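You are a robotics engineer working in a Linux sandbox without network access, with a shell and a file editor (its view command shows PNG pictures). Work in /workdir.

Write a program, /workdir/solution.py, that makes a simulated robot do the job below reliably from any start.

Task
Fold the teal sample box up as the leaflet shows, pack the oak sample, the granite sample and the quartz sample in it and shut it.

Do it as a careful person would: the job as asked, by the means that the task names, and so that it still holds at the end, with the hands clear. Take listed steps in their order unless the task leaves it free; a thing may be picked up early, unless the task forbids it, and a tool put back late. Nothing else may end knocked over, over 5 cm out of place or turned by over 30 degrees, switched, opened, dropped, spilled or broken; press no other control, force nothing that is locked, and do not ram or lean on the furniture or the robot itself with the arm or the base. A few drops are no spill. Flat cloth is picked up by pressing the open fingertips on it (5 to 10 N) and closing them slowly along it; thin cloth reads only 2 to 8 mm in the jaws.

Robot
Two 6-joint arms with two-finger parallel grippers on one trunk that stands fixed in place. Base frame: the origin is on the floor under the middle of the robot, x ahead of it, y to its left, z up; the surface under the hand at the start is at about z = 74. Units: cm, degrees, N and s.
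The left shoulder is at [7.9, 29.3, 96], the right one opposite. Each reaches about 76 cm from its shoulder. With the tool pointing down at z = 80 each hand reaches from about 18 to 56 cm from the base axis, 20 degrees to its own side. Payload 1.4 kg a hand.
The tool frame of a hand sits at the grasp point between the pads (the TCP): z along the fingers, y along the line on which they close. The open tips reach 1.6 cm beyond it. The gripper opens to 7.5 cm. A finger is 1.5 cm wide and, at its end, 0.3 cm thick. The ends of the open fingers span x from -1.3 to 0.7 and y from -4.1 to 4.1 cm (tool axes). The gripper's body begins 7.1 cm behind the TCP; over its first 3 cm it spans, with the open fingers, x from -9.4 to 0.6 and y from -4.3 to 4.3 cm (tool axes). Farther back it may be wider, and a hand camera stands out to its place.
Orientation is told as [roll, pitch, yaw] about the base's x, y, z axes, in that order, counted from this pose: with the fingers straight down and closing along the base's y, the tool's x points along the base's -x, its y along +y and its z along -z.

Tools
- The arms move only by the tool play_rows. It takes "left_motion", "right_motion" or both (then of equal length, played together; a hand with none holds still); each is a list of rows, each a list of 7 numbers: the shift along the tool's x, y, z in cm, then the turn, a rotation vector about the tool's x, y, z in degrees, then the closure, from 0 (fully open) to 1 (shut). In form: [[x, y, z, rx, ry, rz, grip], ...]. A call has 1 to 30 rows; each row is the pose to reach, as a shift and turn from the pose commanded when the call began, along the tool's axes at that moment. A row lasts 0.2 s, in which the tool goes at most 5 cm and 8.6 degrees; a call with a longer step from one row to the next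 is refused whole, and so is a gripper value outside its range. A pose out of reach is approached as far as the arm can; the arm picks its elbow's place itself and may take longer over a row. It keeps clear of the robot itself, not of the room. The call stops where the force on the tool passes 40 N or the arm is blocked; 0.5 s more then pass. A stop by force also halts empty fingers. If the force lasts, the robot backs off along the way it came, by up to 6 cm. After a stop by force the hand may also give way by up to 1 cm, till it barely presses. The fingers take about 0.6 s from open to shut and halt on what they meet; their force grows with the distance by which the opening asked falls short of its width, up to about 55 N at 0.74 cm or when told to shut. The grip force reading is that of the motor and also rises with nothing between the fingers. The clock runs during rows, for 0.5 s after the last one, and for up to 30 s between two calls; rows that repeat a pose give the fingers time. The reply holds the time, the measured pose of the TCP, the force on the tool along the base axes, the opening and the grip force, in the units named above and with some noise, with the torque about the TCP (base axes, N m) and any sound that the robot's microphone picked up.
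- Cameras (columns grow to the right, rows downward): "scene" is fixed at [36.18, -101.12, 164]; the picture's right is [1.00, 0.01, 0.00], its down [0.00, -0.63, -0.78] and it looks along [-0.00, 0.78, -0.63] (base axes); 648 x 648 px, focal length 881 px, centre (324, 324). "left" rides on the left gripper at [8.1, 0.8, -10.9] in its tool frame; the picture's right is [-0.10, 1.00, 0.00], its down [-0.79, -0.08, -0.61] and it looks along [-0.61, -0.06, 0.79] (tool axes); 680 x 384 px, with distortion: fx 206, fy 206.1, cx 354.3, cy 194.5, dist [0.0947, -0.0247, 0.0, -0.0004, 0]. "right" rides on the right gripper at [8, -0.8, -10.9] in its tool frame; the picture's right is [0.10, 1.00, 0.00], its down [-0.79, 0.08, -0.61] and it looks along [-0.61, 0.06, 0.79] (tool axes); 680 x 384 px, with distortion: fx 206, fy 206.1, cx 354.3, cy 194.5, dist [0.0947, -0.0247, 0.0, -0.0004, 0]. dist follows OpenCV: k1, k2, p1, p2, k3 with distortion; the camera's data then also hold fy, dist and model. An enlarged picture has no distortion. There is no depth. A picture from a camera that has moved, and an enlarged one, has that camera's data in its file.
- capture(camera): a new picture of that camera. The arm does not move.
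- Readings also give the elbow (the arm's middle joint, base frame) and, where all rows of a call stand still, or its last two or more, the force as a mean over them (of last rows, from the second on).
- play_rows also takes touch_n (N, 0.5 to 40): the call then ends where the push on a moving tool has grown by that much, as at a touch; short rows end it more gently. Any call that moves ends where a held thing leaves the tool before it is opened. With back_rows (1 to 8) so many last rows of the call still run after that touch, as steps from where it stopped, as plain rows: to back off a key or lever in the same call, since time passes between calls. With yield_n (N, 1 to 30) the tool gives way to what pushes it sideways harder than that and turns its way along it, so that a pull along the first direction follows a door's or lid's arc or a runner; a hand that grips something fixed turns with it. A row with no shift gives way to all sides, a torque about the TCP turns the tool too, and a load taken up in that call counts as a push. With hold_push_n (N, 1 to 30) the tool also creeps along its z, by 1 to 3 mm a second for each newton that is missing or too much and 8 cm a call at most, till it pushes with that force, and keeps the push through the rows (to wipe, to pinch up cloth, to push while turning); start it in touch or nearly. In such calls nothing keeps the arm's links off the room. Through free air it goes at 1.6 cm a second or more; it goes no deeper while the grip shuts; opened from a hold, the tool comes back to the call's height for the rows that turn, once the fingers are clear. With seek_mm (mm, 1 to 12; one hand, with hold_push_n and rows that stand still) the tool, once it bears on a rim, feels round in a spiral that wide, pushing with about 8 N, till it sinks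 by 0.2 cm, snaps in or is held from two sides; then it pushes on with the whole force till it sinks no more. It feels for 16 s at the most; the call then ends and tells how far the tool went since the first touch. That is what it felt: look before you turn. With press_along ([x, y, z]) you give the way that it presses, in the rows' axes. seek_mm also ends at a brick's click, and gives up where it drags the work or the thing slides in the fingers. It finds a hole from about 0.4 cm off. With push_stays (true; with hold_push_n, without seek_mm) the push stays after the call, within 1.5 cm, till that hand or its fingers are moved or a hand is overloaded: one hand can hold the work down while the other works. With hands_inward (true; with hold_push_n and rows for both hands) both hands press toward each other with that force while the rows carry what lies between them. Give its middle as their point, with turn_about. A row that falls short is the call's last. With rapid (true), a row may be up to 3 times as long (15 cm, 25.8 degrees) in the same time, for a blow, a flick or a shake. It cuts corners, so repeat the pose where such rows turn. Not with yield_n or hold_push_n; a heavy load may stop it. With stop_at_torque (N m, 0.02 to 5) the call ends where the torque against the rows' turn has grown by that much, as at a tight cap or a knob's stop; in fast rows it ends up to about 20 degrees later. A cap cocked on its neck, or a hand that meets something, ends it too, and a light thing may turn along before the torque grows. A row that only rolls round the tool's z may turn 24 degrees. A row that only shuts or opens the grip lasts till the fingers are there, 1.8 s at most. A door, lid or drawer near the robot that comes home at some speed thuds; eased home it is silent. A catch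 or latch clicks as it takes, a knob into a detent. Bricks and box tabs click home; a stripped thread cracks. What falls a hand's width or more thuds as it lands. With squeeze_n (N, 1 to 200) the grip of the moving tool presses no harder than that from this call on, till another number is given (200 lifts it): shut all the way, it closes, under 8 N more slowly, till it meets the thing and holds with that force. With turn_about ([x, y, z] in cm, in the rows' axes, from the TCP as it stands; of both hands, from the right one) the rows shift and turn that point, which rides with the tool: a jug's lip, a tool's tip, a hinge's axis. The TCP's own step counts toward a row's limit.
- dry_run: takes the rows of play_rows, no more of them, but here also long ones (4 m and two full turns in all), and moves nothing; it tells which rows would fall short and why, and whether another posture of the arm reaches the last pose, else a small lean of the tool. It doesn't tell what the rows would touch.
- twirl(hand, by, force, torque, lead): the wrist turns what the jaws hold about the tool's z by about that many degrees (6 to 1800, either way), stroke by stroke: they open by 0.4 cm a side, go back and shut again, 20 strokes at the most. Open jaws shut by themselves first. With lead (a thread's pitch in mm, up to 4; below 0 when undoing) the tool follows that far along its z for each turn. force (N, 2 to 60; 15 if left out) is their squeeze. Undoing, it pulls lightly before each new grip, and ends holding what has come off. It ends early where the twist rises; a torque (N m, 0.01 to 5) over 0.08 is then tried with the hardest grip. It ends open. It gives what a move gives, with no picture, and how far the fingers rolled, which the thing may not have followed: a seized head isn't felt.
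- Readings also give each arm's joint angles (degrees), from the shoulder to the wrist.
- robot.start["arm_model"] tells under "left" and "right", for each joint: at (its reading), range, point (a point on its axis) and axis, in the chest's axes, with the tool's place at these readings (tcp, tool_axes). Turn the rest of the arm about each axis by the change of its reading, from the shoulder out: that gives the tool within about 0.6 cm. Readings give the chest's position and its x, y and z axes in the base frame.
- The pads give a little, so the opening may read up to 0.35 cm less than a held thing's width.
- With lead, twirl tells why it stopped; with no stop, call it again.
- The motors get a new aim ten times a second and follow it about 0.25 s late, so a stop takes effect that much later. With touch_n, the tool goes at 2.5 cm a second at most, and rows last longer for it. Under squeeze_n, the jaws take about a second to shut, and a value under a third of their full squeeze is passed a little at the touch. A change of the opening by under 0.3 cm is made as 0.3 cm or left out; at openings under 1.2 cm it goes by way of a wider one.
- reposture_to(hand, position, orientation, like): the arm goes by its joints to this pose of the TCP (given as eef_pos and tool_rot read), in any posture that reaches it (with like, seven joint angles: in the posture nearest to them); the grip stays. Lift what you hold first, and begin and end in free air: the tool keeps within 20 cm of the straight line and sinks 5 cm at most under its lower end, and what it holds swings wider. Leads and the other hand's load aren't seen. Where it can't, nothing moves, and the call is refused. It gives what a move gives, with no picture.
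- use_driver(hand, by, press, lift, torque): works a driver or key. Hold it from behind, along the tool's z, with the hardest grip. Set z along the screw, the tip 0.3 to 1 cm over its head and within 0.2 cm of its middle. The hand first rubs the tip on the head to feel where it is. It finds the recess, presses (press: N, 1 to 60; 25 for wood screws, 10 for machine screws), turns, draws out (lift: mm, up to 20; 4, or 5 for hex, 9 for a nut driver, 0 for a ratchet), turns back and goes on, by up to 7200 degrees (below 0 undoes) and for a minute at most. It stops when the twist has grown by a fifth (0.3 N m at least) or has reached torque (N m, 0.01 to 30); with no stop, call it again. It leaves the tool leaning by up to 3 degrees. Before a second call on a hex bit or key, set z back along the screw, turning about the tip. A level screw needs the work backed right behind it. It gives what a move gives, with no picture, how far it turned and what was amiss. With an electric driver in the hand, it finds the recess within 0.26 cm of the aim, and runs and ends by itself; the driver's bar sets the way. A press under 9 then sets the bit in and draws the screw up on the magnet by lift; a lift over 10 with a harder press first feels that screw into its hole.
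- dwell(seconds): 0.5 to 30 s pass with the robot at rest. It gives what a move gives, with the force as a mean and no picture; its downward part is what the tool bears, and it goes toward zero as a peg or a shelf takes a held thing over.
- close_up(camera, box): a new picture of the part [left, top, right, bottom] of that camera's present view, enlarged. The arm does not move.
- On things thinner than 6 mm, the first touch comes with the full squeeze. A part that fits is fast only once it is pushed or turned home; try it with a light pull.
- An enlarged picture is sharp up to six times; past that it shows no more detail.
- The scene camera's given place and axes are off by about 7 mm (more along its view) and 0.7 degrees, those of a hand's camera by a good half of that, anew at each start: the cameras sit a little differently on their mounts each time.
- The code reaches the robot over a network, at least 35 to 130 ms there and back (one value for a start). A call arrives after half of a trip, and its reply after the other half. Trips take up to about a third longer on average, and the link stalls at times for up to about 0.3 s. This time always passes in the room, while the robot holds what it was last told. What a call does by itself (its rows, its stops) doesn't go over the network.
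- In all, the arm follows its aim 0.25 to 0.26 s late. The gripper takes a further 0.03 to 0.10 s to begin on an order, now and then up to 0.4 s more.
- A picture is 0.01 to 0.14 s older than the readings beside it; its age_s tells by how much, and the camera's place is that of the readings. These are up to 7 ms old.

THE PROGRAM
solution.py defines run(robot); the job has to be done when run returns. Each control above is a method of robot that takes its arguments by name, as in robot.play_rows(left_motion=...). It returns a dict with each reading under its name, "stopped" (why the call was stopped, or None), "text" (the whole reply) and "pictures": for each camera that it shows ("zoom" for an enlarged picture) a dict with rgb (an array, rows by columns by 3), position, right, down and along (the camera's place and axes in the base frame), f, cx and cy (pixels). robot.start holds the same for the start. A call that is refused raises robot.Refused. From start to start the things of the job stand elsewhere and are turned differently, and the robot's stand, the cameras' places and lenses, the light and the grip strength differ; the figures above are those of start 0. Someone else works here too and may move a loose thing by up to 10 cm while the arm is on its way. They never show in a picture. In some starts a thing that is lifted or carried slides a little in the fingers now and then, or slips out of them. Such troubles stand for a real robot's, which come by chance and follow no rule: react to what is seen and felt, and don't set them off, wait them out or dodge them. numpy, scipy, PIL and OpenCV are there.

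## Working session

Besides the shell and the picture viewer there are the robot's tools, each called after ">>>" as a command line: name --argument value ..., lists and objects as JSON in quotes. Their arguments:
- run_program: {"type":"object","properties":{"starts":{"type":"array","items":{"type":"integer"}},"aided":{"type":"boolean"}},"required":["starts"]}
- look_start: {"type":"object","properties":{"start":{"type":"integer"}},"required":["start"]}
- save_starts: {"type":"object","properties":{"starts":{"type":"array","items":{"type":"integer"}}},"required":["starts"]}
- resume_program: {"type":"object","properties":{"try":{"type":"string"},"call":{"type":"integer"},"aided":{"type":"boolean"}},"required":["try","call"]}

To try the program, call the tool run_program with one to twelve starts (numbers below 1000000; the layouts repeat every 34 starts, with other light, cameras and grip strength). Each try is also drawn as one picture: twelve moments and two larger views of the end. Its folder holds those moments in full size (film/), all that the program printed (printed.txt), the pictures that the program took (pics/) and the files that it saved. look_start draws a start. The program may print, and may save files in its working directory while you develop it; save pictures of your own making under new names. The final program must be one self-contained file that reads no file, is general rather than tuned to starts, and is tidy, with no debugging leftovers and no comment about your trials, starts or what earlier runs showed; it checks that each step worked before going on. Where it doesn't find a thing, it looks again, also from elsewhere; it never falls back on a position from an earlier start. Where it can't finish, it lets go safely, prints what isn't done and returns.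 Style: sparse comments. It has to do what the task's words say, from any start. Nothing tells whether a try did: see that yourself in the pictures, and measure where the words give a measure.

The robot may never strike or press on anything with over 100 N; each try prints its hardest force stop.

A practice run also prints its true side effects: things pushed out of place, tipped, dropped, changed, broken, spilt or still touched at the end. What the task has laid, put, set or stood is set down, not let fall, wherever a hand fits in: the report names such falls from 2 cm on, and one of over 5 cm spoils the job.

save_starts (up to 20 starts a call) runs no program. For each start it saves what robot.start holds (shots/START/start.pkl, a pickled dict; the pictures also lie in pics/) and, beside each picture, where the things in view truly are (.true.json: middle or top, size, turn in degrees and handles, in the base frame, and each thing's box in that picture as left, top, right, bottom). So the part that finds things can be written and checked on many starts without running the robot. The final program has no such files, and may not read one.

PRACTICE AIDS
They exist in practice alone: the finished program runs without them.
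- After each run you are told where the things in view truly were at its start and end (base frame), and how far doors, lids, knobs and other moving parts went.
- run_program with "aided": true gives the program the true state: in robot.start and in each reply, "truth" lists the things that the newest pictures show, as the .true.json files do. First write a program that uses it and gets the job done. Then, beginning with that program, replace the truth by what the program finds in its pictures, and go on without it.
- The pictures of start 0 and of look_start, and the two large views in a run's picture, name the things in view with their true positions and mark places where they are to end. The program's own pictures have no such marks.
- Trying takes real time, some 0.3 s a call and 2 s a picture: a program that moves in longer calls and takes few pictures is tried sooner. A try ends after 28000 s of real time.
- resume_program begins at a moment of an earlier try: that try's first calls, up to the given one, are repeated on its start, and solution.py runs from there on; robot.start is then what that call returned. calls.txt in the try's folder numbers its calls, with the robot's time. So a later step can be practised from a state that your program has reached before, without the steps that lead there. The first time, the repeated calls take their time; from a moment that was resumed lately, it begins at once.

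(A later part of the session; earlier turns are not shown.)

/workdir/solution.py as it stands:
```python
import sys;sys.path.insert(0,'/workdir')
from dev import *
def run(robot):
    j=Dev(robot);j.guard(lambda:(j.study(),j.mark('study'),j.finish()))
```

```bash
cd /workdir; cat arms.py; cat tools/lg.sh
```

```text
from room import *

# ---- Moving


def leaning(tilts, yaw_step=20):
    """Tool rotations: every yaw, leaning every way by the given angles."""
    leans = [turn(heading(a), t) for t in tilts for a in range(0, 360 if t else 1, 30)]
    return (np.array(leans)[:, None] @ turn(Z, np.arange(0, 360, yaw_step)) @ DOWN).reshape(-1, 3, 3)


def tilt_of(R):
    return np.degrees(np.arccos(np.clip(-R[..., 2, 2], -1, 1)))


def bulge(R, toward, depth):
    """How far the lowest centimetres of the shut fingers stand out from their tip in a direction."""
    points = OUTLINE @ np.swapaxes(R, -1, -2)
    return np.where(points[..., 2] < depth, dot(points, toward[..., None, :]), 0).max(-1)


class Stroke:
    """The best of many ways to lead a point of the tool along a path; it can be done if margin > 0."""

    def __init__(self, arm, rotations, points, forces=(0, 0, 0), on_tool=TIP, grip=1, cost=0, slabs=(), avoid=None):
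        R = rotations if rotations.ndim == 4 else rotations[:, None]
        points = np.asarray(points, float) + np.zeros((len(R), 1, 1))
        q = arm.reach(points, R + np.zeros(points.shape + (3,)), on_tool)
        margin = arm.slack(q).min(-1) / 4
        cost = cost + np.zeros(len(R)) + sum(.35 * np.exp(-(norm(q[:, 0] - tried) / 15) ** 2) for tried in arm.tried)
        merit = lambda margin, cost: np.minimum(margin, 2) + 3 * np.minimum(margin - 1, 0) - cost
        order = np.argsort(-merit(margin, cost))
        self.arm, self.grip, self.points, self.score, self.margin = arm, grip, points[0], -np.inf, min(margin.max(), -1)
        for part in np.array_split(order, len(order) // 60 + 1):
            part = part[(margin[part] > -.5) & (merit(margin[part], cost[part]) > self.score)]
            if not len(part):
                continue
            command, strain = arm.strained(q[part], points[part], np.broadcast_to(forces, points.shape)[part])
            cost[part] += np.interp(strain.max(-1), [.6, 1, 3], [0, .3, 7])
            true, told, unloaded = arm.balls(q[part], grip), arm.told(command, grip), arm.told(q[part], grip)
            room = np.minimum(margin[part], np.min([arm.slack(command) / 4, trunk_gap(told) + .2, trunk_gap(unloaded) + .2], (0, 2)))
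            left = room > -.5
            if left.any():
                room[left] = np.minimum(room[left], room_gap(true[left], slabs).min(-1) + .6)
                left = room > -.5
            if avoid is not None and left.any():
                gaps = arm_gap(true[left], avoid[0]), arm_gap(told[left], avoid[1]), arm_gap(unloaded[left], avoid[1])
                room[left] = np.minimum(room[left], np.min(gaps, (0, 2)) - .5)
            i = np.argmax(merit(room, cost[part]))
            if merit(room, cost[part])[i] > self.score and room[i] > -.5:
                self.score, self.margin, self.choice = merit(room, cost[part])[i], room[i], part[i]
                self.q, self.points, self.command, self.swept = q[part[i]], points[part[i]], command[i], (true[i], told[i])
                self.R = arm.forward(self.q)[1]


def best(strokes):
    return max(strokes, key=lambda stroke: stroke.score)


def route(arm, start, goal, slabs, grip, other, effort=0):
    """The least gap and the joint angles of a way through the air, coming down from above."""
    def gaps(q):
        told = arm.told(q, grip)
        room = trunk_gap(told) + 1, room_gap(arm.balls(q, grip), slabs), arm.slack(q) + 7, arm.tip(q=q)[..., 2] - TABLE - 1
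        return np.min(room, 0), arm_gap(told, other)

    def clearer(q):
        steps = q + rng.normal(size=(200, 6)) * [3, 3, 4, 5, 5, 10]
        room, apart = gaps(np.linspace(q, steps, 4)[1:])
        safety = np.min([room.min(0), apart.min(0), arm.slack(steps)], 0).clip(None, 2)
        return steps[np.argmax(3 * safety + apart[-1].clip(None, 4) - norm((steps - arm.parked) / [8, 20, 20, 20, 20, 60]))]

    def lifted(clear):
        return [[arm.raised(q, max(TABLE + clear - arm.forward(q)[0][2], 0))] for q in (start, goal)]
    found, rng, ends = (-np.inf, None), np.random.default_rng(0), lifted(7)
    allowed = np.maximum(1.9 - gaps(np.array([start, goal]))[1], 0)
    for trial in range(3 + effort):
        if trial > 2:
            ends = [end + [clearer(end[-1])] * int(gaps(end[-1])[1] < 9) for end in ends]
        first, last = lifted((7, 12, 20)[trial]) if trial < 3 else ends
        for via in ([], [np.r_[arm.parked[:3], last[-1][3:]]], [arm.parked]):
            way = np.array([start, *first, *via, *last[::-1], goal])
            room, apart = gaps(np.linspace(way[:-1], way[1:], 16))
            apart[:, :min(len(first), 2)] += allowed[0]
            apart[:, -min(len(last), 2):] += allowed[1]
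            found = max(found, (min(room[:, 1:-1].min(), apart.min()) - .5, way[1:]), key=lambda f: f[0])
            if found[0] > 1:
                return found
    return found


class Body:
    """The robot's two arms and its cameras."""

    def __init__(self, robot):
        self.robot, self.reply, self.clicked = robot, robot.start, False
        self.arms = left, right = Arm('left', robot.start), Arm('right', robot.start)
        left.other, right.other = right, left
        self.scene = View(robot.start['pictures']['scene'])

    def take(self, reply):
        self.reply = reply
        self.clicked |= 'click' in (reply.get('heard') or '')
        for arm in self.arms:
            arm.read(reply)

    def rows(self, arm, path, grips, speed, spin):
        rows, now = [], np.r_[arm.q, arm.grip if np.ndim(grips) else grips]
        for goal in np.c_[path, np.broadcast_to(grips, len(path))]:
            if rows and np.allclose(goal, now):
                continue
            for count in range(1, 300):
                between = np.linspace(now, goal, count + 1)
                p, R = arm.nominal.forward(between[:, :6] - arm.offset)
                if norm(np.diff(p, axis=0)).max() <= speed and norm(rotvec(np.swapaxes(R[:-1], 1, 2) @ R[1:])).max() <= spin:
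                    break
            rows += list(between[1:])
            now = goal
        return rows

    def play(self, paths, grip=None, speed=4., spin=8., rest=2, carrying=False, **options):
        """Leads the arms through lists of joint angles; False if a stop or a limit cut it short."""
        rows = {arm: self.rows(arm, path, arm.grip if grip is None else grip, speed, spin) for arm, path in paths.items()}
        count = max(map(len, rows.values())) + rest
        rows = {arm: np.array(r + r[-1:] * (count - len(r))) for arm, r in rows.items()}
        for first in range(0, count, 30):
            part, motion = {arm: r[first:first + 30] for arm, r in rows.items()}, {}
            for arm, r in part.items():
                (p0, R0), (p, R) = arm.nominal.forward(arm.order), arm.nominal.forward(r[:, :6] - arm.offset)
                motion[arm.name + '_motion'] = np.c_[(p - p0) @ R0, rotvec(R0.T @ R), r[:, 6].clip(0, 1)].tolist()
            self.take(self.robot.play_rows(**motion, **options))
            stop, text = self.reply['stopped'] or '', self.reply['text']
            for arm, r in part.items():
                arm.order, arm.grip = self.reached(arm, np.r_[[arm.order], r[:, :6] - arm.offset], text), r[-1, 6]
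            if not stop and 'short by' not in text:
                continue
            for arm in self.arms:
                arm.unsure = True
                if stop and arm in part or f'({arm.name} hand)' in stop:
                    arm.order = arm.reading
            row = re.search(r'in row (\d+)', text)
            if carrying or not row or 'left the tool' not in text:
                return False
            left = {arm: r[min(first + int(row[1]), count - 1):] for arm, r in rows.items()}
            return self.play({arm: r[:, :6] for arm, r in left.items()}, next(iter(left.values()))[:, 6], speed, spin, 0, **options)
        return True

    def reached(self, arm, orders, text):
        """Where the command has got to, if a row fell short."""
        short = re.search(r'(\w+) hand .*row (\d+): .*short by ([\d.]+) cm', text)
        if not short:
            return orders[-1]
        before, last = orders[int(short[2]) - 1:][:2]
        step = norm(arm.nominal.forward(last)[0] - arm.nominal.forward(before)[0])
        return last + (before - last) * min(float(short[3]) / (step + .01), 1) * (short[1] == arm.name)

    def must(self, paths, *grip, **options):
        if not self.play(paths, *grip, **options):
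            raise Trouble('a move was cut short')

    def jaws(self, arm, grip, rest=3, **options):
        return self.play({arm: [arm.q]}, grip, rest=rest, **options)

    def settle(self, arm, goal, near=.2, **options):
        """Takes up the slack of the joints until the tip stands where it should."""
        for _ in range(4):
            if norm(arm.tip() - arm.tip(q=goal)) > near:
                self.play({arm: [arm.q + np.clip(.8 * (goal - arm.now), -2, 2)]}, **options)

    def bear(self, arm, point, force):
        """Corrects the command until the hand is felt to exert the force at the point."""
        for _ in range(4):
            error = arm.loaded(arm.now, point, force) - arm.now - arm.give(arm.now, arm.tip(0 * Z), -arm.force, -100 * arm.torque)
            twist = 100 * arm.torque + np.cross(arm.tip(0 * Z) - point, arm.force)
            if norm(twist[:2]) > 20 or norm((arm.force + force)[:2]) > 2:
                self.must({arm: [arm.q + np.clip(error, -4, 4)]})

    def anchor(self, arm):
        """Sets the commanded pose anew after a stop has left it in doubt."""
        if arm.unsure:
            p, R = arm.nominal.forward(arm.order)
            angles = Rotation.from_matrix(R @ DOWN).as_euler('xyz', degrees=True)
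            with suppress(self.robot.Refused):
                self.take(self.robot.reposture_to(hand=arm.name, position=p.tolist(), orientation=angles.tolist(), like=arm.joints))
                arm.unsure = False

    def picture(self, arm, window):
        view = View(self.robot.close_up(camera=arm.name if arm else 'scene', box=[int(v) for v in window])['pictures']['zoom'], arm)
        if not arm:
            view.given, view.spread = (self.scene.at, self.scene.R), self.scene.spread
            view.place()
        return view

    def look(self, arm, points, tiles=1):
        """Enlarged pictures of the points, from a hand's camera or, with no arm, the scene's."""
        given = self.robot.start['pictures'][arm.name if arm else 'scene']
        at, R = self.scene.at, self.scene.R
        if arm:
            p, tool = arm.forward(arm.now)
            at, R = p + tool @ arm.mount[0], tool @ arm.mount[1]
        d = (points - at) @ R
        d = d[d[:, 2] > .3 * norm(d)]
        xy = d[:, :2] / d[:, 2:]
        r2, (k1, k2) = dot(xy, xy)[:, None].clip(0, 3), given.get('dist', (0, 0))[:2]
        size = np.array(given['rgb'].shape[1::-1])
        pixels = np.clip([given['cx'], given['cy']] + given['f'] * xy * (1 + k1 * r2 + k2 * r2 ** 2), 0, size)
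        if len(pixels) < 2:
            return []
        parts = np.array_split(pixels[np.argsort(pixels[:, np.ptp(pixels / size, axis=0).argmax()])], tiles)
        cuts = [np.r_[part, following[:1]] for part, following in zip(parts, parts[1:] + parts[-1:])]
        return [self.picture(arm, np.r_[np.maximum(c.min(0) - size / 24, 0), np.minimum(c.max(0) + size / 24, size)]) for c in cuts]
#!/bin/bash
# compact log: lg.sh run [from-call] [to-call] [width]
awk -v n=${2:-0} -v m=${3:-99999} '$1>=n && $1<=m' /workdir/runs/$1*/log.txt | sed -E 's/ +/ /g; s/\[ /[/g; s/ \]/]/g; s/\([01]\.[0-9]\)//g; s/the commanded pose is now the measured one//g; s/\] stopped in.*/]/; s/seen .* TRUE/seen TRUE/; s/out of reach, approached as far as the arm can//' | grep -v "CHECKPOINT\|confirm\| > " | cut -c1-${4:-200}
```

```bash
cd /workdir; cat survey.py; cat box.py; cat dev.py
```

```text
from arms import *

# ---- Knowing where things are

COARSE, FINE = (4, 4, 3, 2, 1.2, .7, .4, .3, .3), (1.5, 1, .6, .4, .3, .3)
ANYWHERE = grid(np.arange(17, 79, 2), np.arange(-66, 63, 2), np.arange(0, 180, 30))


def sample_gap(pose, points):
    """Least distance over the table from a sample to the points."""
    d = np.abs((points * [1, 1, 0] - pose * [1, 1, 0]) @ turn(Z, pose[2]))[..., :2] - SAMPLE[:2]
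    return norm(np.maximum(d, 0)).min(-1)


class Surveyor(Body):
    def __init__(self, robot):
        super().__init__(robot)
        self.box, self.loose, self.packed = Box([40, 0, 0]), {}, {}
        self.stirred, self.likely, self.lost, self.squared, self.laid, self.lever = [], [], [], set(), set(), {}
        self.doubted = self.pressed = False

    def slabs(self, box=None, touched=(), spared=()):
        """What the arms must keep off; for a box in another place, samples in its way count as gone."""
        box = box or self.box
        leaning = turn(Z, self.leaflet[2]) @ turn(Y, LEAFLET_LEAN)
        found = [(np.r_[self.leaflet[:2], TABLE] + leaning[:, 2] * LEAFLET[2], leaning, LEAFLET + [1.4, 1.4, 0], ALL)]
        for name, pose in self.loose.items():
            if name not in spared and (np.array_equal(box.pose, self.box.pose) or sample_gap(pose, placed(self.outline, box.pose)) > 3):
                found.append((np.r_[pose[:2], TABLE + 1], turn(Z, pose[2]), SAMPLE + [1, 1, 1], ALL))
        return found + box.slabs(touched, spared)

    def leaflet_gap(self, points):
        depth, across, up = np.moveaxis((points - np.r_[self.leaflet[:2], TABLE]) @ turn(Z, self.leaflet[2]), -1, 0)
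        return np.maximum(up * np.tan(np.radians(LEAFLET_LEAN)) - depth, np.abs(across) - LEAFLET[1]).min(-1)

    def way(self, arm, q, grip):
        other = arm.other
        return route(arm, arm.q, q, self.slabs(), grip, other.told(np.array([other.q, other.now]), other.grip), 14)

    def go(self, arm, q, grip=None, **options):
        grip, other = arm.grip if grip is None else grip, arm.other
        if other.at(other.parked) and other.crowded(np.array([arm.q, q])):
            self.play({other: [other.aside]}, rest=0)
        gap, way = self.way(arm, q, grip)
        arm.tried.append(q)
        if gap < .5: self.log('route gap %.1f' % gap)  #dev
        if not self.play({arm: way}, grip, **options):
            raise Trouble('the way was blocked')

    def park(self):
        failures = dict.fromkeys(self.arms, 0)
        while sum(failures.values()) < 7:
            goals = {arm: arm.aside if arm.crowded(arm.other.q) else arm.parked for arm in self.arms}
            away = [arm for arm in self.arms if not arm.at(goals[arm])]
            if not away:
                self.play({arm: [arm.q] for arm in self.arms}, 0, rest=1)
                for arm in self.arms:
                    self.anchor(arm)
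                return
            arm = max(away, key=lambda arm: min(self.way(arm, goals[arm], arm.grip)[0], 1) - 3 * failures[arm])
            try:
                self.go(arm, goals[arm], rest=0)
            except Trouble:
                failures[arm] += 1
        raise Trouble('the arms cannot be drawn back')

    def overview(self, aside=0):
        """Steep pictures of the whole table."""
        views = []
        for x, z, pitch in ((29, 96.5, 5), (43, 101, -12), (51, 104, -27)):
            self.play({arm: [arm.reach(np.array([x, (32 + aside) * arm.side, z]), turn(Y, pitch) @ DOWN)] for arm in self.arms}, 0, rest=3)
            views += [self.picture(arm, (left, 0, left + 320, 181)) for arm in self.arms for left in (40, 350)]
        self.play({arm: [arm.parked] for arm in self.arms})
        return views

    def tour(self, arm, count=7):
        """Pictures of the flat blank from postures as unlike as can be."""
        middle = self.box.point('floor', 0, 6)
        R = leaning([15, 32], 30)[:, None]
        tips = grid((28, 35, 42), middle[1] + np.arange(-12, 13, 8), (TABLE + 7, TABLE + 14))
        lens = tips + apply(R, arm.mount[0] - TIP)
        ray = apply(R, [-.35, 0, 1])
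        aimed = (norm(lens + ray * ((TABLE - lens[..., 2]) / ray[..., 2])[..., None] - middle) < 13) & (ray[..., 2] < -.6)
        q = arm.reach(tips, R + 0 * lens[..., None])[aimed]
        q = q[arm.slack(q) > 10]
        B = arm.balls(q, 0)
        free = (trunk_gap(B) > 3) & (arm_gap(B, arm.other.balls(arm.other.q, 0)) > 4) & (room_gap(B, self.slabs()) > 3)
        q, chosen, views = q[free], [arm.parked], []
        for _ in range(count):
            chosen.append(q[np.argmax(norm((q[:, None] - chosen) / [40, 40, 40, 30, 25, 90]).min(1))])
        for pose in sorted(chosen[1:], key=lambda pose: pose[5]):
            self.go(arm, pose, 0, rest=3)
            views.append(self.picture(arm, (140, 10, 570, 253)))
        self.park()
        return views

    def study(self):
        """Finds the blank and, from pictures of it, how the arms truly stand; then all the rest."""
        for aside in (0, 8, -8):
            chart = self.overview(aside)
            for arm in self.arms:
                arm.table_colour = table_colour([view for view in chart if view.arm is arm])
            self.leaflet = find_leaflet(chart)[1]
            views = chart + [self.picture(None, (0, 0, *self.scene.rgb.shape[1::-1]))]
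            spots = grid(np.arange(22, 62, 3), np.arange(-36, 37, 3), np.arange(-90, 90, 12))
            guesses = [find_box(chart, self.box, spots + [0, 0, yaw]) for yaw in (0, 180)]
            if self.calibrate(views, max(guesses, key=lambda guess: self.calibrate(views, guess))) < .4:
                continue
            tours = {arm: self.tour(arm) for arm in self.arms}
            fingertips = {arm: find_fingertips(tours[arm]) for arm in self.arms}
            self.box, shares = fit(self.box, sum(tours.values(), views), COARSE, {}, 2, fingertips)
            self.log('study %.2f' % shares['all'], self.box.pose, *[arm.errors for arm in self.arms])  #dev
            if shares['all'] > .5:
                self.scene.slip, self.scene.spread = views[-1].slip, np.repeat([.2, .1], 3)
                self.scene.place()
                self.leaflet, self.edge, self.places = find_leaflet(chart)[1], find_table_edge(chart), find_places(chart)
                return self.find_samples(SAMPLES, chart)
        raise Trouble('the flat box was not found')

    def calibrate(self, views, guess):
        for arm in self.arms:
            arm.errors = np.zeros(15)
        for view in views:
            view.slip = np.zeros(6)
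        self.box, shares = fit(guess, views, COARSE, {}, 4, dict.fromkeys(self.arms, ()))
        return shares['all']

    def find_samples(self, names, views=None):
        poses = ANYWHERE[(self.leaflet_gap(placed(rectangle(5, 2.3, 1), ANYWHERE)) > -1) & (ANYWHERE[:, 0] > self.edge + 2)]
        for aside in (0, 8, -8, 16):
            views = views or self.overview(aside)
            found = {name: find_sample(views, name, poses) for name in names}
            self.log('samples', found, 'leaflet', self.leaflet, 'edge', self.edge)  #dev
            self.loose.update({name: pose for name, (score, pose) in found.items() if score > .9})
            names, views = [name for name in names if found[name][0] <= .9], None
            if not names:
                return
        raise Trouble(f'the {names[0]} sample was not found')

    @property
    def outline(self):
        """Points all over the box, were it at the origin."""
        return spread_over(self.box.moved([0, 0, 0]))

    def survey(self):
        """Measures the box anew, the folds just worked on over their whole range."""
        self.park()
        views, box = [], self.box
        for aside in (None, 0, 8):
            if aside is not None:
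                views = self.overview(aside)
                box = find_box(views, box, self.box.pose + grid(np.arange(-18, 19, 3), np.arange(-18, 19, 3), np.arange(-60, 61, 10)))
            around = np.r_[box.corners(), box.corners() * [1, 1, 0] + (TABLE + 5) * Z]
            views += [view for arm in self.arms for view in self.look(arm, around, 2)] + self.look(None, around)
            box = scanned = fit(box, views, COARSE, {}, 3)[0]
            for states in self.stirred:
                scanned = scan(scanned, views, states, 2 if len(states[0]) > 1 else .7)
            guesses = {box, scanned, *map(scanned.folded, self.likely)}
            fits = [fit(guess, views, FINE, {name: 6 for name in HINGES if abs(guess.angle[name]) > .5}) for guess in guesses]
            box, shares = max(fits, key=lambda f: f[1]['score'])
            self.seen(box, shares)  #dev
            if shares['all'] > .4:
                self.box, self.stirred, self.likely = box, [], []
                return
        raise Trouble('the box was lost from view')

    def confirm(self, arm):
        """A last look before touching the box, in case it was moved."""
        around = self.box.corners()
        seen, shares = fit(self.box, self.look(arm, around) + self.look(None, around), FINE, {})
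        self.log('confirm %.2f' % shares['all'], seen.pose - self.box.pose)  #dev
        self.doubted = not self.doubted and (shares['all'] < .3 or norm((seen.pose - self.box.pose) / [1, 1, 4]) > .7)
        if self.doubted:
            raise Trouble('the box is not where it was')
from core import *

# ---- The box: u runs to its right, v toward its lid

CARD = 0.3
# name: parent, middle of the crease and outward heading on the flat blank, length, half the extent along the crease
PANELS = {
    'floor': (None, (0, -8.15), 90, 16.3, 9.65),
    'left side': ('floor', (-9.65, 0), 180, 4.95, 7.81),
    'right side': ('floor', (9.65, 0), 0, 4.95, 7.81),
    'left front ear': ('left side', (-12.2, -7.81), -90, 6.05, 2.22),
    'right front ear': ('right side', (12.2, -7.81), -90, 6.05, 2.22),
    'left back ear': ('left side', (-12.2, 7.81), 90, 5.65, 2.22),
    'right back ear': ('right side', (12.2, 7.81), 90, 5.65, 2.22),
    'front wall': ('floor', (0, -8.15), -90, 4.92, 9.8),
    'wall top': ('front wall', (0, -13.07), -90, .68, 9.4),
    'inner wall': ('wall top', (0, -13.75), -90, 4.8, 9.3),
    'back wall': ('floor', (0, 8.15), 90, 4.91, 9.65),
    'lid': ('back wall', (0, 13.06), 90, 15.29, 9.21),
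    'left wing': ('lid', (-9.21, 21), 180, 4.05, 6.5),
    'right wing': ('lid', (9.21, 21), 0, 4.05, 6.5),
    'flap': ('lid', (0, 28.35), 90, 4.05, 8.4),
}
HINGES = list(PANELS)[1:]
# Convex pieces of the blank's right half
PIECES = [
    ('floor', [(9.65, -8.15), (9.65, 8.15)]),
    ('front wall', [(9.8, -13.07), (9.8, -8.15)]),
    ('wall top', [(9.42, -13.75), (9.42, -13.07)]),
    ('inner wall', [(9.15, -18.55), (9.42, -13.75)]),
    ('back wall', [(9.68, 8.15), (9.68, 13.06)]),
    ('lid', [(9.21, 13.06), (9.21, 28.35)]),
    ('flap', [(8.68, 28.35), (7.5, 32.4)]),
    ('inner wall', [(3.85, -18.87), (6.85, -18.87), (7.15, -18.55), (3.55, -18.55)]),
    ('right side', [(9.65, -7.81), (14.6, -7.81), (14.6, 7.81), (9.65, 7.81)]),
    ('right front ear', [(10, -13.87), (13.5, -13.87), (14.43, -11.8), (14.43, -7.81), (10, -7.81)]),
    ('right back ear', [(10, 7.81), (14.43, 7.81), (14.43, 11.4), (13.5, 13.45), (10, 13.45)]),
    ('right wing', [(9.21, 13.62), (10.6, 14.2), (11.8, 15.45), (12.7, 16.9), (13.27, 18.1), (13.27, 26.1), (9.21, 27.75)]),
    ('slot', [(3.55, -7.68), (7.15, -7.68), (7.15, -7.32), (3.55, -7.32)]),
]


def lineage(name):
    return [] if name == 'floor' else [name] + lineage(PANELS[name][0])


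class Piece:
    """A prism of card, with points along its cut edges."""

    def __init__(self, name, corners):
        self.teal = name != 'slot'
        self.name, half = name if self.teal else 'floor', CARD / 2 + .01 * (not self.teal)
        a = self.corners = np.c_[corners, np.zeros(len(corners))]
        b = np.roll(a, -1, 0)
        along = (b - a) / norm(b - a)[:, None]
        self.sides, self.middles = np.cross(along, Z), (a + b) / 2
        self.normals, self.offsets = np.vstack([Z, -Z, self.sides]), np.r_[half, half, dot(self.sides, a)]
        counts = np.ceil(norm(b - a) / .6).astype(int)
        rim = np.concatenate([p + np.outer(np.arange(.5, n) / n, q - p) for p, q, n in zip(a, b, counts)])
        self.rim, self.along = np.r_[rim + half * Z, rim - half * Z], np.tile(np.repeat(along, counts, 0), (2, 1))

    def join(self, pieces):
        def covered(points):
            return self.teal & np.any([(points @ p.normals.T < p.offsets).all(-1) for p in pieces if p.teal], 0)
        cut = ~covered(self.rim * [1, 1, 0] + .05 * np.cross(self.along, Z))
        self.rim, self.along = self.rim[cut], self.along[cut]
        self.colours = np.r_[self.teal, self.teal, covered(self.middles + .05 * self.sides)]


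def cut_blank():
    pieces = []
    for name, corners in PIECES:
        twin = [(-u, v) for u, v in corners[::-1]]
        if len(corners) == 2:
            pieces.append(Piece(name, corners + twin))
        else:
            pieces += [Piece(name, corners), Piece(name.replace('right', 'left'), twin)]
    for piece in pieces:
        piece.join(pieces)
    return pieces


BLANK = cut_blank()


class Box:
    def __init__(self, pose, angle=()):
        self.pose, self.angle = np.array(pose, float), {**dict.fromkeys(HINGES, 0.), **dict(angle)}
        self.frames = {'floor': (turn(Z, self.pose[2]), np.array([*self.pose[:2], TABLE + CARD / 2]))}

    def folded(self, angle):
        return Box(self.pose, {**self.angle, **angle})

    def moved(self, pose):
        return Box(pose, self.angle)

    def frame(self, name):
        """Rotation and shift that carry a panel from the flat blank to the room."""
        if name not in self.frames:
            parent, middle, out = PANELS[name][:3]
            (R, t), fold, middle = self.frame(parent), turn(heading(out - 90), self.angle[name]), np.array([*middle, 0])
            self.frames[name] = R @ fold, t + apply(R, middle - fold @ middle)
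        return self.frames[name]

    def point(self, name, u, v, w=0):
        R, t = self.frame(name)
        return t + apply(R, np.stack(np.broadcast_arrays(u, v, w), -1))

    def crease(self, name):
        """Middle of a panel's crease, its axis, and the parent's outward direction and inner normal."""
        parent, middle, out = PANELS[name][:3]
        R, t = self.frame(parent)
        return t + R @ [*middle, 0], R @ heading(out - 90), R @ heading(out), R[:, 2]

    def corners(self, names=PANELS):
        return np.concatenate([self.point(p.name, *p.corners.T) for p in BLANK if p.name in names])

    def slabs(self, touched=(), spared=()):
        """The panels that stand up, each with the balls of the arm that must keep off it."""
        found = []
        for name, (_, middle, out, length, half) in PANELS.items():
            R, t = self.frame(name)
            centre = t + apply(R, [*middle, 0] + heading(out) * length / 2)
            axes, size = R @ turn(Z, out), np.array([length / 2, half, CARD / 2])
            if name not in spared and np.max(centre[..., 2] + np.abs(axes[..., 2, :]) @ size) > TABLE + .6:
                found.append((centre, axes, size, BULK if name in touched else ALL))
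        return found
"""dev: Job with logging, truth comparison and checkpoints"""
from rig import *
from job import *
import traceback,os
SHORT=lambda n:''.join(w[0] for w in n.split())
class Dev(Job):
    slow=0
    def __init__(s,robot,resume=None,n=None):
        s.f=open('log.txt','w');s.saved=False
        if resume:
            m,start,state,truth=pickle.load(open(resume,'rb'))
            if start is None:start,state['scene']=pickle.load(open(os.path.dirname(resume)+'/start.pkl','rb'))
            tap=Tap(robot);tap.start=start;tap.n=n or m;tap.truth={**truth,**tap.truth}
            s.squared=set();s.laid=set();s.likely=[];s.lever={};s.clicked=s.pressed=False;s.__dict__.update(state);s.robot=tap;s.reply=robot.start
            for a in s.arms:a.tried=[]
        else:super().__init__(Tap(robot))
        s.robot.out=s.log;s.story=[]
    def log(s,*a):
        t=' '.join(('%.1f'%x if isinstance(x,(float,np.floating)) else str(x)) for x in a);t=t.replace('np.float64','').replace('array','')
        print(s.robot.n,t,file=s.f,flush=True)
        if t.startswith('trouble'):s.story.append('['+t[9:]+']')
    def picture(s,arm,window):
        v=super().picture(arm,window);s.robot.shots.append((s.robot.n,arm and arm.name,arm and arm.width,arm and (arm.order.copy(),arm.force.copy())));pickle.dump(s.robot.shots,open('shots.pkl','wb'));return v
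    def tell(s,arm,tag,*more):
        s.log('   ',tag,arm.name[0],'tip',arm.tip(),'rpy',to_rpy(arm.forward(arm.now)[1]).round(0),'F',arm.force,'w %.2f'%arm.width,*more)
    def truly(s,keys=None):
        if 'teal sample box' not in s.robot.truth:return ''
        t=s.robot.true_box();return 'TRUE %s '%t.pose+' '.join('%s %.0f'%(SHORT(k),t.angle[k]) for k in keys or HINGES if abs(t.angle[k])>2)
    def seen(s,box,shares):
        s.log('  seen %.2f'%shares['all'],box.pose,' '.join('%s %.0f(%.1f)'%(SHORT(k),v,shares[k]) for k,v in box.angle.items() if abs(v)>3),s.truly())
    def peek(s,name='front wall',half=13):
        H=s.box.crease(name)[0];s.look(None,H+grid((-half,half),(-half,half),(0,5)));s.log('      ',s.truly())
    def carry_out(s,move):
        L=move.gi_frame.f_locals;op=move.__name__;name=L.get('name') or '';n=s.robot.n;s.log('>',op,name)
        super().carry_out(move);s.save('c%d'%s.robot.n)
        s.story.append('(%.0f,%.0f,%.0f)'%tuple(s.box.pose) if op=='slide' else '%s-%s%s'%(op[:2],SHORT(name),'=%.0f'%s.box.angle[name] if name in HINGES else ''))
    def save(s,tag):
        if not s.saved:pickle.dump(({**s.robot.start},s.scene),open('start.pkl','wb'));s.saved=True
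        pickle.dump((s.robot.n,None,{k:v for k,v in s.__dict__.items() if k not in('robot','f','reply','views','story','scene','saved')},s.robot.truth),open(tag+'.pkl','wb'))
    def mark(s,tag):
        s.save(tag);s.log('CHECKPOINT',tag);s.story.append('<%s@%d>'%(tag,s.robot.n))
    def guard(s,f):
        try:f()
        except Trouble as t:s.story.append('FAILED: %s'%t)
        except Exception:traceback.print_exc()
        print(' '.join(s.story))
def pick(robot,cands):
    """the checkpoint, of 'run/cN' strings, whose clock fits robot.start"""
    def clock(c):
        run,n=c.split('/c');return float([l for l in open(f'/workdir/runs/{run}/calls.txt') if l.split()[0]==n][0].split()[1])
    c=min(cands,key=lambda c:abs(clock(c)-robot.start['clock']));print(c,clock(c),robot.start['clock'])
    return f'/workdir/runs/{c}.pkl'
```

```bash
cd /workdir
tools/lg.sh 090_start119 395 460 260; grep -n "" runs/090_start119/calls.txt | sed -n '405,425p' | cut -c1-300
```

```text
395 seen TRUE [33.4 -3.2 172.] ls 92 rs 93 lfe 95 rfe -43 lbe -19 rbe -43
395 turning the front ears in [('tuck_ear', 'right front ear')] [0.1]
395 station 0.2 0.2 [35. 0. 172.5] 61
401 grip r tip [23.3 -7.3 76.6] rpy [-1. -22. 83.] F [-0.4 -0.3 1.6] w 0.24 [23.4 -7.3 76.6]
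402 hold r tip [23.3 -7.5 76.6] rpy [-1. -22. 83.] F [-0.2 1.1 11.9] w 0.24 [23.4 -7.3 76.6]
403 !! ["left hand : row 23 (row 23: the arm would meet the robot's body; short by 3.2 cm and 0.0 degrees)"] None [1.1, 0.5, 0.3] [-0.7, 0.1, 13.1]
403 trouble: the way was blocked
408 !! ["right hand : row 1 (row 1: the arm would meet the robot's body; short by 0.3 cm and 0.0 degrees)"] None [0.4, -0.3, -0.4] [-0.3, -0.5, -0.1]
418 seen TRUE [33.4 -3.1 172.] ls 92 rs 88 lfe 95 rfe -43 lbe -19 rbe -43
418 turning the front ears in [('tuck_ear', 'right front ear')] [0.1]
424 grip r tip [23.2 -7.2 76.4] rpy [-1. -30. 83.] F [0.2 -0.4 1.2] w 0.24 [23.4 -7.3 76.6]
425 hold r tip [23.2 -7.6 76.3] rpy [-1. -29. 83.] F [-0.1 1.1 9.2] w 0.24 [23.4 -7.3 76.6]
426 !! ["left hand : row 17 (row 17: the arm would meet the robot's body; short by 3.2 cm and 0.0 degrees)"] None [0.9, 0.4, 0.6] [-0.9, 1.4, 9.4]
426 trouble: the way was blocked
441 seen TRUE [33.2 -3. 173.] ls 92 rs 89 lfe 95 rfe -43 lbe -19 rbe -33
441 turning the front ears in [('tuck_ear', 'right front ear')] [0.1]
447 grip r tip [23.2 -7.5 76.5] rpy [-1. -23. 84.] F [-0.1 -0.2 0.5] w 0.24 [23.3 -7.4 76.6]
448 hold r tip [23.1 -7.7 76.4] rpy [-1. -22. 84.] F [0.2 -0.4 10.6] w 0.24 [23.3 -7.4 76.6]
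449 !! ["left hand : row 12 (row 12: the arm would meet the robot's body; short by 2.5 cm and 0.0 degrees)"] None [0.6, 0.7, 0.7] [-0.3, 0.8, 11.1]
449 trouble: the way was blocked
405:405 657.2 s play_rows
406:406 658.2 s play_rows
407:407 660.0 s play_rows
408:408 660.8 s play_rows
409:409 665.2 s play_rows
410:410 669.1 s play_rows
411:411 670.5 s play_rows
412:412 671.3 s reposture_to
413:413 672.1 s reposture_to
414:414 672.2 s close_up
415:415 672.3 s close_up
416:416 672.4 s close_up
417:417 672.5 s close_up
418:418 672.5 s close_up
419:419 679.6 s play_rows
420:420 680.7 s play_rows
421:421 680.8 s close_up
422:422 680.9 s close_up
423:423 682.6 s play_rows
424:424 685.8 s play_rows
425:425 687.6 s play_rows
```

```bash
cd /workdir; tools/lg.sh 090_start132 650 700 300; sed -n '655,690p' runs/090_start132/calls.txt | cut -c1-200
```

```text
652 seen TRUE [39. 3.9 9.] ls 92 rs 91 lfe 90 rfe 90 lbe -39 rbe -13 fw 89 wt 92 iw 87
652 turning the back ears in [('tuck_ear', 'left back ear'), ('tuck_ear', 'right back ear')] [0.6 1.2]
660 hold r tip [32.2 15. 74.4] rpy [-1. -29. 1.] F [-0.4 -0.8 20.3] w 7.48 [32.7 15.2 74.3]
663 swept l tip [46.6 9.8 77.2] rpy [-4. 1. 88.] F [-4.8 2.8 1.2] w 0.00 [44.9 9.8 76.2] [-4.6 1.3 0.1]
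663 hold r tip [32.2 15. 74.4] rpy [-1. -29. 1.] F [-1.6 -0.9 20.7] w 7.48
664 TRUE [39. 3.9 9.] ls 92 rs 89 lfe 90 rfe 90 lbe -39 rbe 172 fw 89 wt 92 iw 87
667 !! ["right hand : row 1 (row 1: the arm would meet the robot's body; short by 2.9 cm and 4.0 degrees)"] None [0.3, 0.5, -0.2] [-1.2, -0.5, 18.9]
669 !! ["right hand : row 1 (row 1: the arm would meet the robot's body; short by 1.3 cm and 0.0 degrees)"] None [0.0, 0.3, -1.0] [-1.3, -0.3, 19.6]
670 !! ["right hand : row 1 (row 1: the arm would meet the robot's body; short by 1.7 cm and 0.0 degrees)"] None [-0.4, -0.1, -1.2] [-1.2, 0.8, 19.9]
672 !! ["right hand : row 1 (row 1: the arm would meet the robot's body; short by 3.1 cm and 0.0 degrees)"] None [-0.2, 0.5, 0.1] [-0.5, 0.1, 20.0]
673 !! ["right hand : row 1 (row 1: the arm would meet the robot's body; short by 3.3 cm and 0.0 degrees)"] None [0.4, 0.3, 0.1] [-0.6, -0.2, 20.2]
674 !! ["right hand : row 1 (row 1: the arm would meet the robot's body; short by 3.2 cm and 0.0 degrees)"] None [1.1, 0.4, 0.3] [-0.7, 0.5, 20.1]
675 !! ["right hand : row 1 (row 1: the arm would meet the robot's body; short by 3.0 cm and 0.0 degrees)"] None [0.0, -0.4, -0.1] [-0.8, 0.8, 20.5]
676 !! ["right hand : row 1 (row 1: the arm would meet the robot's body; short by 3.1 cm and 0.0 degrees)"] None [-0.2, 0.0, 0.3] [-1.7, 0.4, 19.6]
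677 !! ["right hand : row 1 (row 1: the arm would meet the robot's body; short by 3.1 cm and 0.0 degrees)"] None [0.7, 0.1, 0.5] [-0.5, -0.3, 20.3]
678 !! ["right hand : row 1 (row 1: the arm would meet the robot's body; short by 3.1 cm and 0.0 degrees)"] None [-0.1, -0.1, 0.5] [-1.4, -0.2, 18.7]
655 1015.6 s close_up
656 1015.7 s close_up
657 1017.0 s play_rows
658 1018.4 s play_rows
659 1019.7 s play_rows
660 1022.1 s play_rows
661 1026.5 s play_rows
662 1027.7 s play_rows
663 1031.4 s play_rows
664 1031.5 s close_up
665 1032.6 s dwell
666 1034.9 s play_rows
667 1035.7 s play_rows
668 1037.1 s play_rows
669 1037.8 s play_rows
670 1038.6 s play_rows
671 1044.0 s play_rows
672 1044.9 s play_rows
673 1045.8 s play_rows
674 1046.6 s play_rows
675 1047.5 s play_rows
676 1048.4 s play_rows
677 1049.3 s play_rows
678 1050.1 s play_rows
```

```bash
cd /workdir; ls tools scratch | head -150 | tr '\n' ' '
```

```text
scratch: a.png a0.pkl a1.pkl a2.pkl a3.pkl a3b.pkl a4.pkl b2.pkl b3.pkl b3b.pkl b4.pkl b5.pkl b6.pkl blank.png built.py c3b.pkl c4.pkl c5.pkl cal2.pkl chk.py d056.pkl d057.pkl d058_38.pkl d058_42.pkl d4.pkl d5.pkl dbg.py e0.pkl e1.pkl e2.pkl e3.pkl e3b.pkl e4.pkl e5.pkl exp055.py f0.pkl f1.pkl f2.pkl f3.pkl f4.pkl f5.pkl feas.py feas2.py feas_ear.py feas_roll.py fitcol.py g.png g1.pkl g2.pkl g3.pkl g4.pkl g5.pkl g7.pkl h0.pkl h1.pkl h2.pkl k.py leaf.png log.txt m.png m0.png m1.png m2.png m3.png mock.txt mount.pkl off.py p.py probes.pkl q.py r058.pkl rect.png s1.txt s2.txt st.py t.py t1.py t10.py t11.py t12.py t13.py t2.py t20.py t21.py t22.py t23.py t3.py t30.py t4.py t40.py t41.py t5.py t6.py t7.py t8.py t9.py top.py v_-156.pkl v_10.pkl v_1020.pkl worlds.pkl  tools: build.py devsol.py ed.py lg.sh mockall.sh mont.py rect.py rel.py s1.py stations.py summ.py worlds.py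 
```

View /workdir/runs/090_start132/film.png

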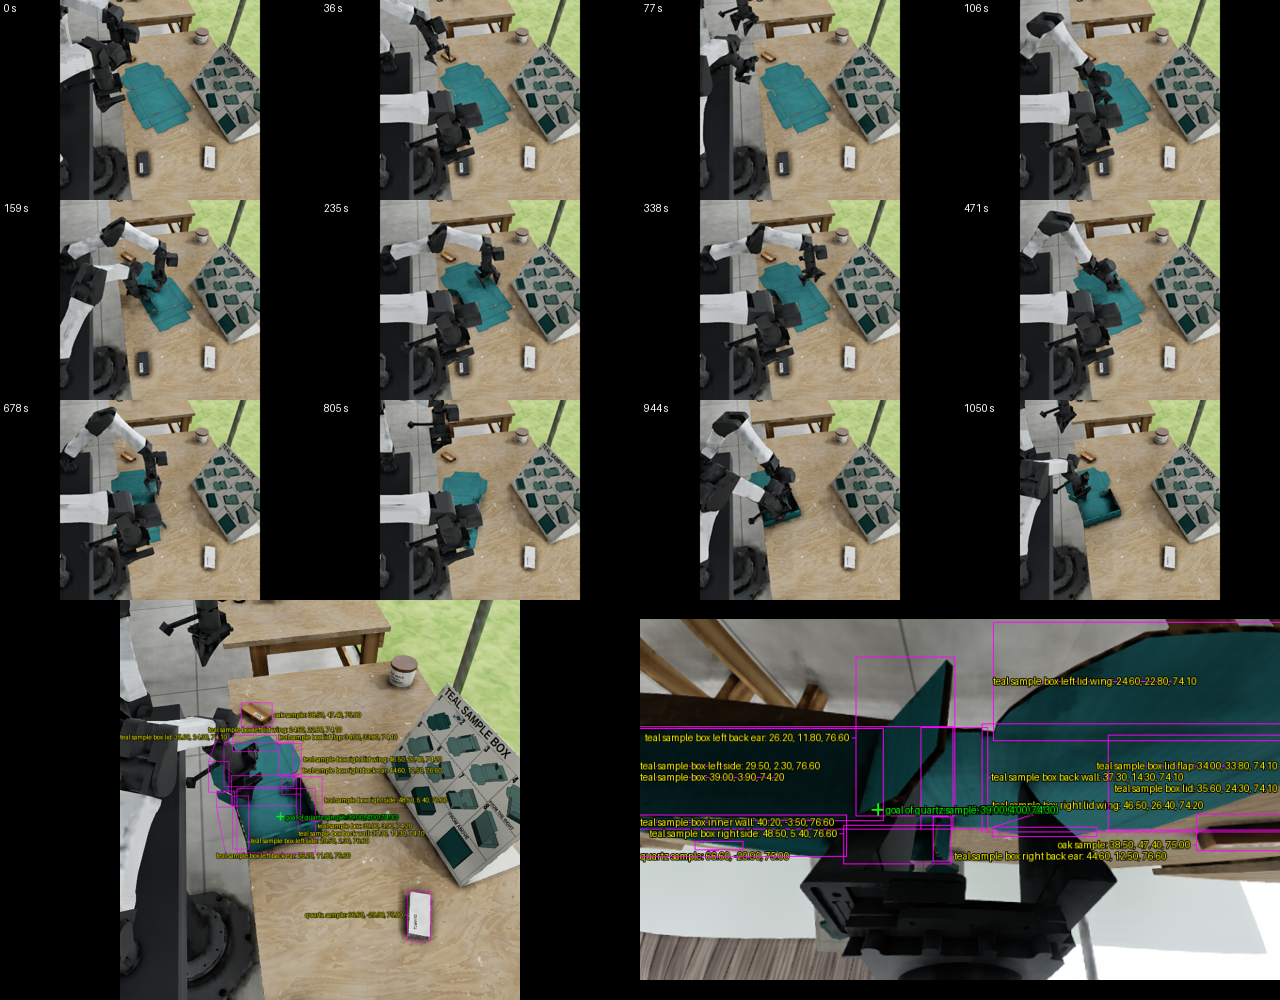

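```bash
cd /workdir; grep -l "probes" *.py scratch/*.py tools/*.py; cat scratch/fitcol.py; grep -l dry_run *.py scratch/*.py tools/*.py runs/*/solution.py 2>/dev/null | head; cat rig.py
```

```text
scratch/fitcol.py
import sys;sys.path.insert(0,'/workdir')
from dev import *
import re
from scipy.optimize import least_squares
m=pickle.load(open('shots/0/start.pkl','rb'))['arm_model'];K={h:Kin(m[h]) for h in m}
D=pickle.load(open('scratch/probes.pkl','rb'))
S=[]
for h,poses,g,txt,qo,go,q in D:
    x=re.search(r"row 2 \(row 2: the arm would meet the (robot's body|other arm); short by ([\d.]+) cm and ([\d.]+)",txt)
    if not x or 'row 1' in txt or float(x[3])>.5: continue
    (p0,R),(p1,_)=poses;d=(p0-p1)/np.linalg.norm(p0-p1);p=p1+d*float(x[2])
    q1,e=K[h].ik(p0,R,np.array(q)[J]);q1,e=K[h].ik(p,R,q1)
    if e<.1:S.append((x[1][0],K[h].fk(q1),g,K['right'].fk(np.array(qo)[J]),go))
print(len(S),sum(s[0]=='r' for s in S))
def L(a,b,n):return np.linspace(a,b,n)
def spheres(f,g,x):
    t,R,P,A=f;w=3.75*(1-g);o=[]
    def add(pts,r,tool=True):
        pts=np.atleast_2d(pts)
        o.append(np.c_[t+pts@R.T if tool else pts,np.full(len(pts),r)])
    for s in(1,-1):
        add(L([0,s*(w+.2),1.2],[-.3,s*(w+1),-5],4),x[0]);add([-8.5,s*(w+1),-5.5],x[1]);add([-4.4,s*(w+1),-3.5],x[0])
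        add([[-1.2,s*x[2],-8.6],[-7.6,s*x[2],-8.6],[-4.4,s*x[2],-8.6]],x[3])
    add(L([-4.4,0,-10],[-4.4,0,-17],4),x[4])
    add([x[5],.8*0,x[6]],x[7]);add(L([1,0,-12.5],[5,0,-12.5],3),x[8])
    j6=P[4];add(j6+A[4]*x[9],x[10],False);add(j6+A[4]*x[11],x[12],False)
    add([P[3]+A[3]*x[13],P[3]-A[3]*x[13]],x[14],False)
    add(L(P[2],P[3],9)+np.cross(A[2],P[3]-P[2])/np.linalg.norm(P[3]-P[2])*x[15],x[16],False)
    add(L(P[1],P[2],8),4.,False)
    return np.vstack(o)
x0=np.array([1.,1.2,2.5,2.2,3.3,8.5,-11.5,2.2,1.2,1.5,3.3,-3.,3.3,1.,3.5,0.,3.3, 15.,85.,89.3,1.,1.])
def res(x,show=False):
    r=[]
    for k,f,g,fo,go in S:
        a=spheres(f,g,x)
        if k=='r':
            a=a[:-8];d=np.hypot(np.maximum(a[:,0]-x[17],0),np.maximum(np.maximum(x[18]-a[:,2],a[:,2]-x[19]),0))-a[:,3]-x[20]
        else:
            b=spheres(fo,go,x);d=np.linalg.norm(a[:,None,:3]-b[None,:,:3],axis=2)-a[:,None,3]-b[None,:,3]-x[21]
        r.append(d.min())
    return np.r_[r,(x-x0)*.7]
k=np.array([s[0]=='r' for s in S])
r=res(x0)[:len(S)];print('init',np.percentile(r[k],[5,50,95]),np.percentile(r[~k],[5,50,95]))
o=least_squares(res,x0,loss='soft_l1',f_scale=.5,max_nfev=25)
r=res(o.x)[:len(S)];print(o.x);print(np.percentile(r[k],[0,5,50,95,100]),np.percentile(r[~k],[0,5,50,95,100]))
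runs/006_start2/solution.py
runs/015_start18/solution.py
runs/016_start18/solution.py
"""dev harness: counts calls, keeps truth, checkpoints"""
import pickle,json,time,numpy as np
from arms import *
from kin import to_rpy
np.set_printoptions(precision=1,suppress=True,linewidth=220)
LONG={'left wing':'left lid wing','right wing':'right lid wing','flap':'lid flap'}
class Tap:
    out=print
    def __init__(s,robot,start=None):
        s.mock=type(robot).__name__=='Mock';s.r=robot;s.start=dict(robot.start);s.n=0;s.shots=[];s.truth={};s.Refused=getattr(robot,'Refused',Exception);s.upd(robot.start)
        if start is not None:s.resumed=robot.start;s.start=pickle.load(open(f'/workdir/shots/{start}/start.pkl','rb'))
    def upd(s,r):
        for t in r.get('truth',[]) or []: s.truth[t['name'].replace('teal sample box ','')]=t
    def __getattr__(s,f):
        def call(**kw):
            s.n+=1;r=getattr(s.r,f)(**kw);s.upd(r)
            if f not in('close_up','capture'):
                x=[l[:170] for l in r['text'].split('\n') if l.strip() and not l.startswith(('clock','left_','right_','chest','left joints','right joints','truth','stops so','hardest press'))]
                if x: s.out('  !!',x,r['stopped'],r['left_wrist_force'],r['right_wrist_force'])
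            return r
        return call
    def true_box(s):
        t=s.truth['teal sample box'];return Box([*t['centre'][:2],t['yaw']],{k:s.truth.get(LONG.get(k,k),{}).get('now',0) for k in HINGES})
def overlay(box,v):
    im=v.rgb.copy();im[v.hidden>0]=im[v.hidden>0]//2+np.uint8([60,0,60]);P,N,g,o,w,due=edges(box,v,.3)
    for p,ok,d in zip(v.pixels(P)[0],w*(abs(o)<.15),due):
        if d>.05:cv2.circle(im,(int(round(p[0]*4)),int(round(p[1]*4))),4,(255,255,0) if ok>.3*d else (255,0,0),-1,cv2.LINE_AA,2)
    return im
def sheet(ims,path,cols=3,w=540):
    ims=[cv2.resize(i,None,fx=min(w/i.shape[1],w*.57/i.shape[0]),fy=min(w/i.shape[1],w*.57/i.shape[0]),interpolation=cv2.INTER_AREA) for i in ims];h=int(w*.57)+1
    S=np.zeros((h*-(-len(ims)//cols),w*cols,3),np.uint8)
    for k,i in enumerate(ims):S[k//cols*h:,k%cols*w:][:i.shape[0],:i.shape[1]]=i
    cv2.imwrite(path,S[...,::-1])
def load_views(run,arms,who=None):
    """{call: View} of a run folder"""
    import glob
    files=sorted(glob.glob(f'{run}/pics/*_zoom.json'),key=lambda f:int(f.split('/')[-1].split('_')[0]));A={a.name:a for a in arms}
    shots=who or pickle.load(open(f'{run}/shots.pkl','rb'))
    class L(dict):
        def __missing__(s,n):
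            i=[x[0] for x in shots].index(n);j=json.load(open(files[i-len(shots)]));j['rgb']=cv2.imread(files[i-len(shots)][:-4]+'png')[...,::-1].copy()
            v=s[n]=View(j,A.get(shots[i][1]));v.width=shots[i][2];return v
    V=L();V.shots=shots;return V
```

```bash
cd /workdir; grep -h "robot's body\|other arm\|meet" runs/0[6-9]*/log.txt | sed -E 's/[0-9.]+/N/g' | cut -c1-130 | sort | uniq -c | sort -rn | head -20
```

```text
     45 N   !! ["right hand out of reach, approached as far as the arm can: row N (row N: the arm would meet the robot's body; short by N 
     20 N   !! ['left hand out of reach, approached as far as the arm can: row N (row N: the arm would meet the other arm; short by N cm a
     16 N   !! ["left hand out of reach, approached as far as the arm can: row N (row N: the arm would meet the robot's body; short by N c
      6 N   !! ['right hand out of reach, approached as far as the arm can: row N (row N: the arm would meet the other arm; short by N cm 
      1 N   !! ['stopped in row N (right hand): the force on the tool passed its limit at N N (the readings are from after the stop) (hand
      1 N   !! ['stopped in row N (right hand): the arm was blocked (hand on the other arm); the commanded pose is now the measured one'] 
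```

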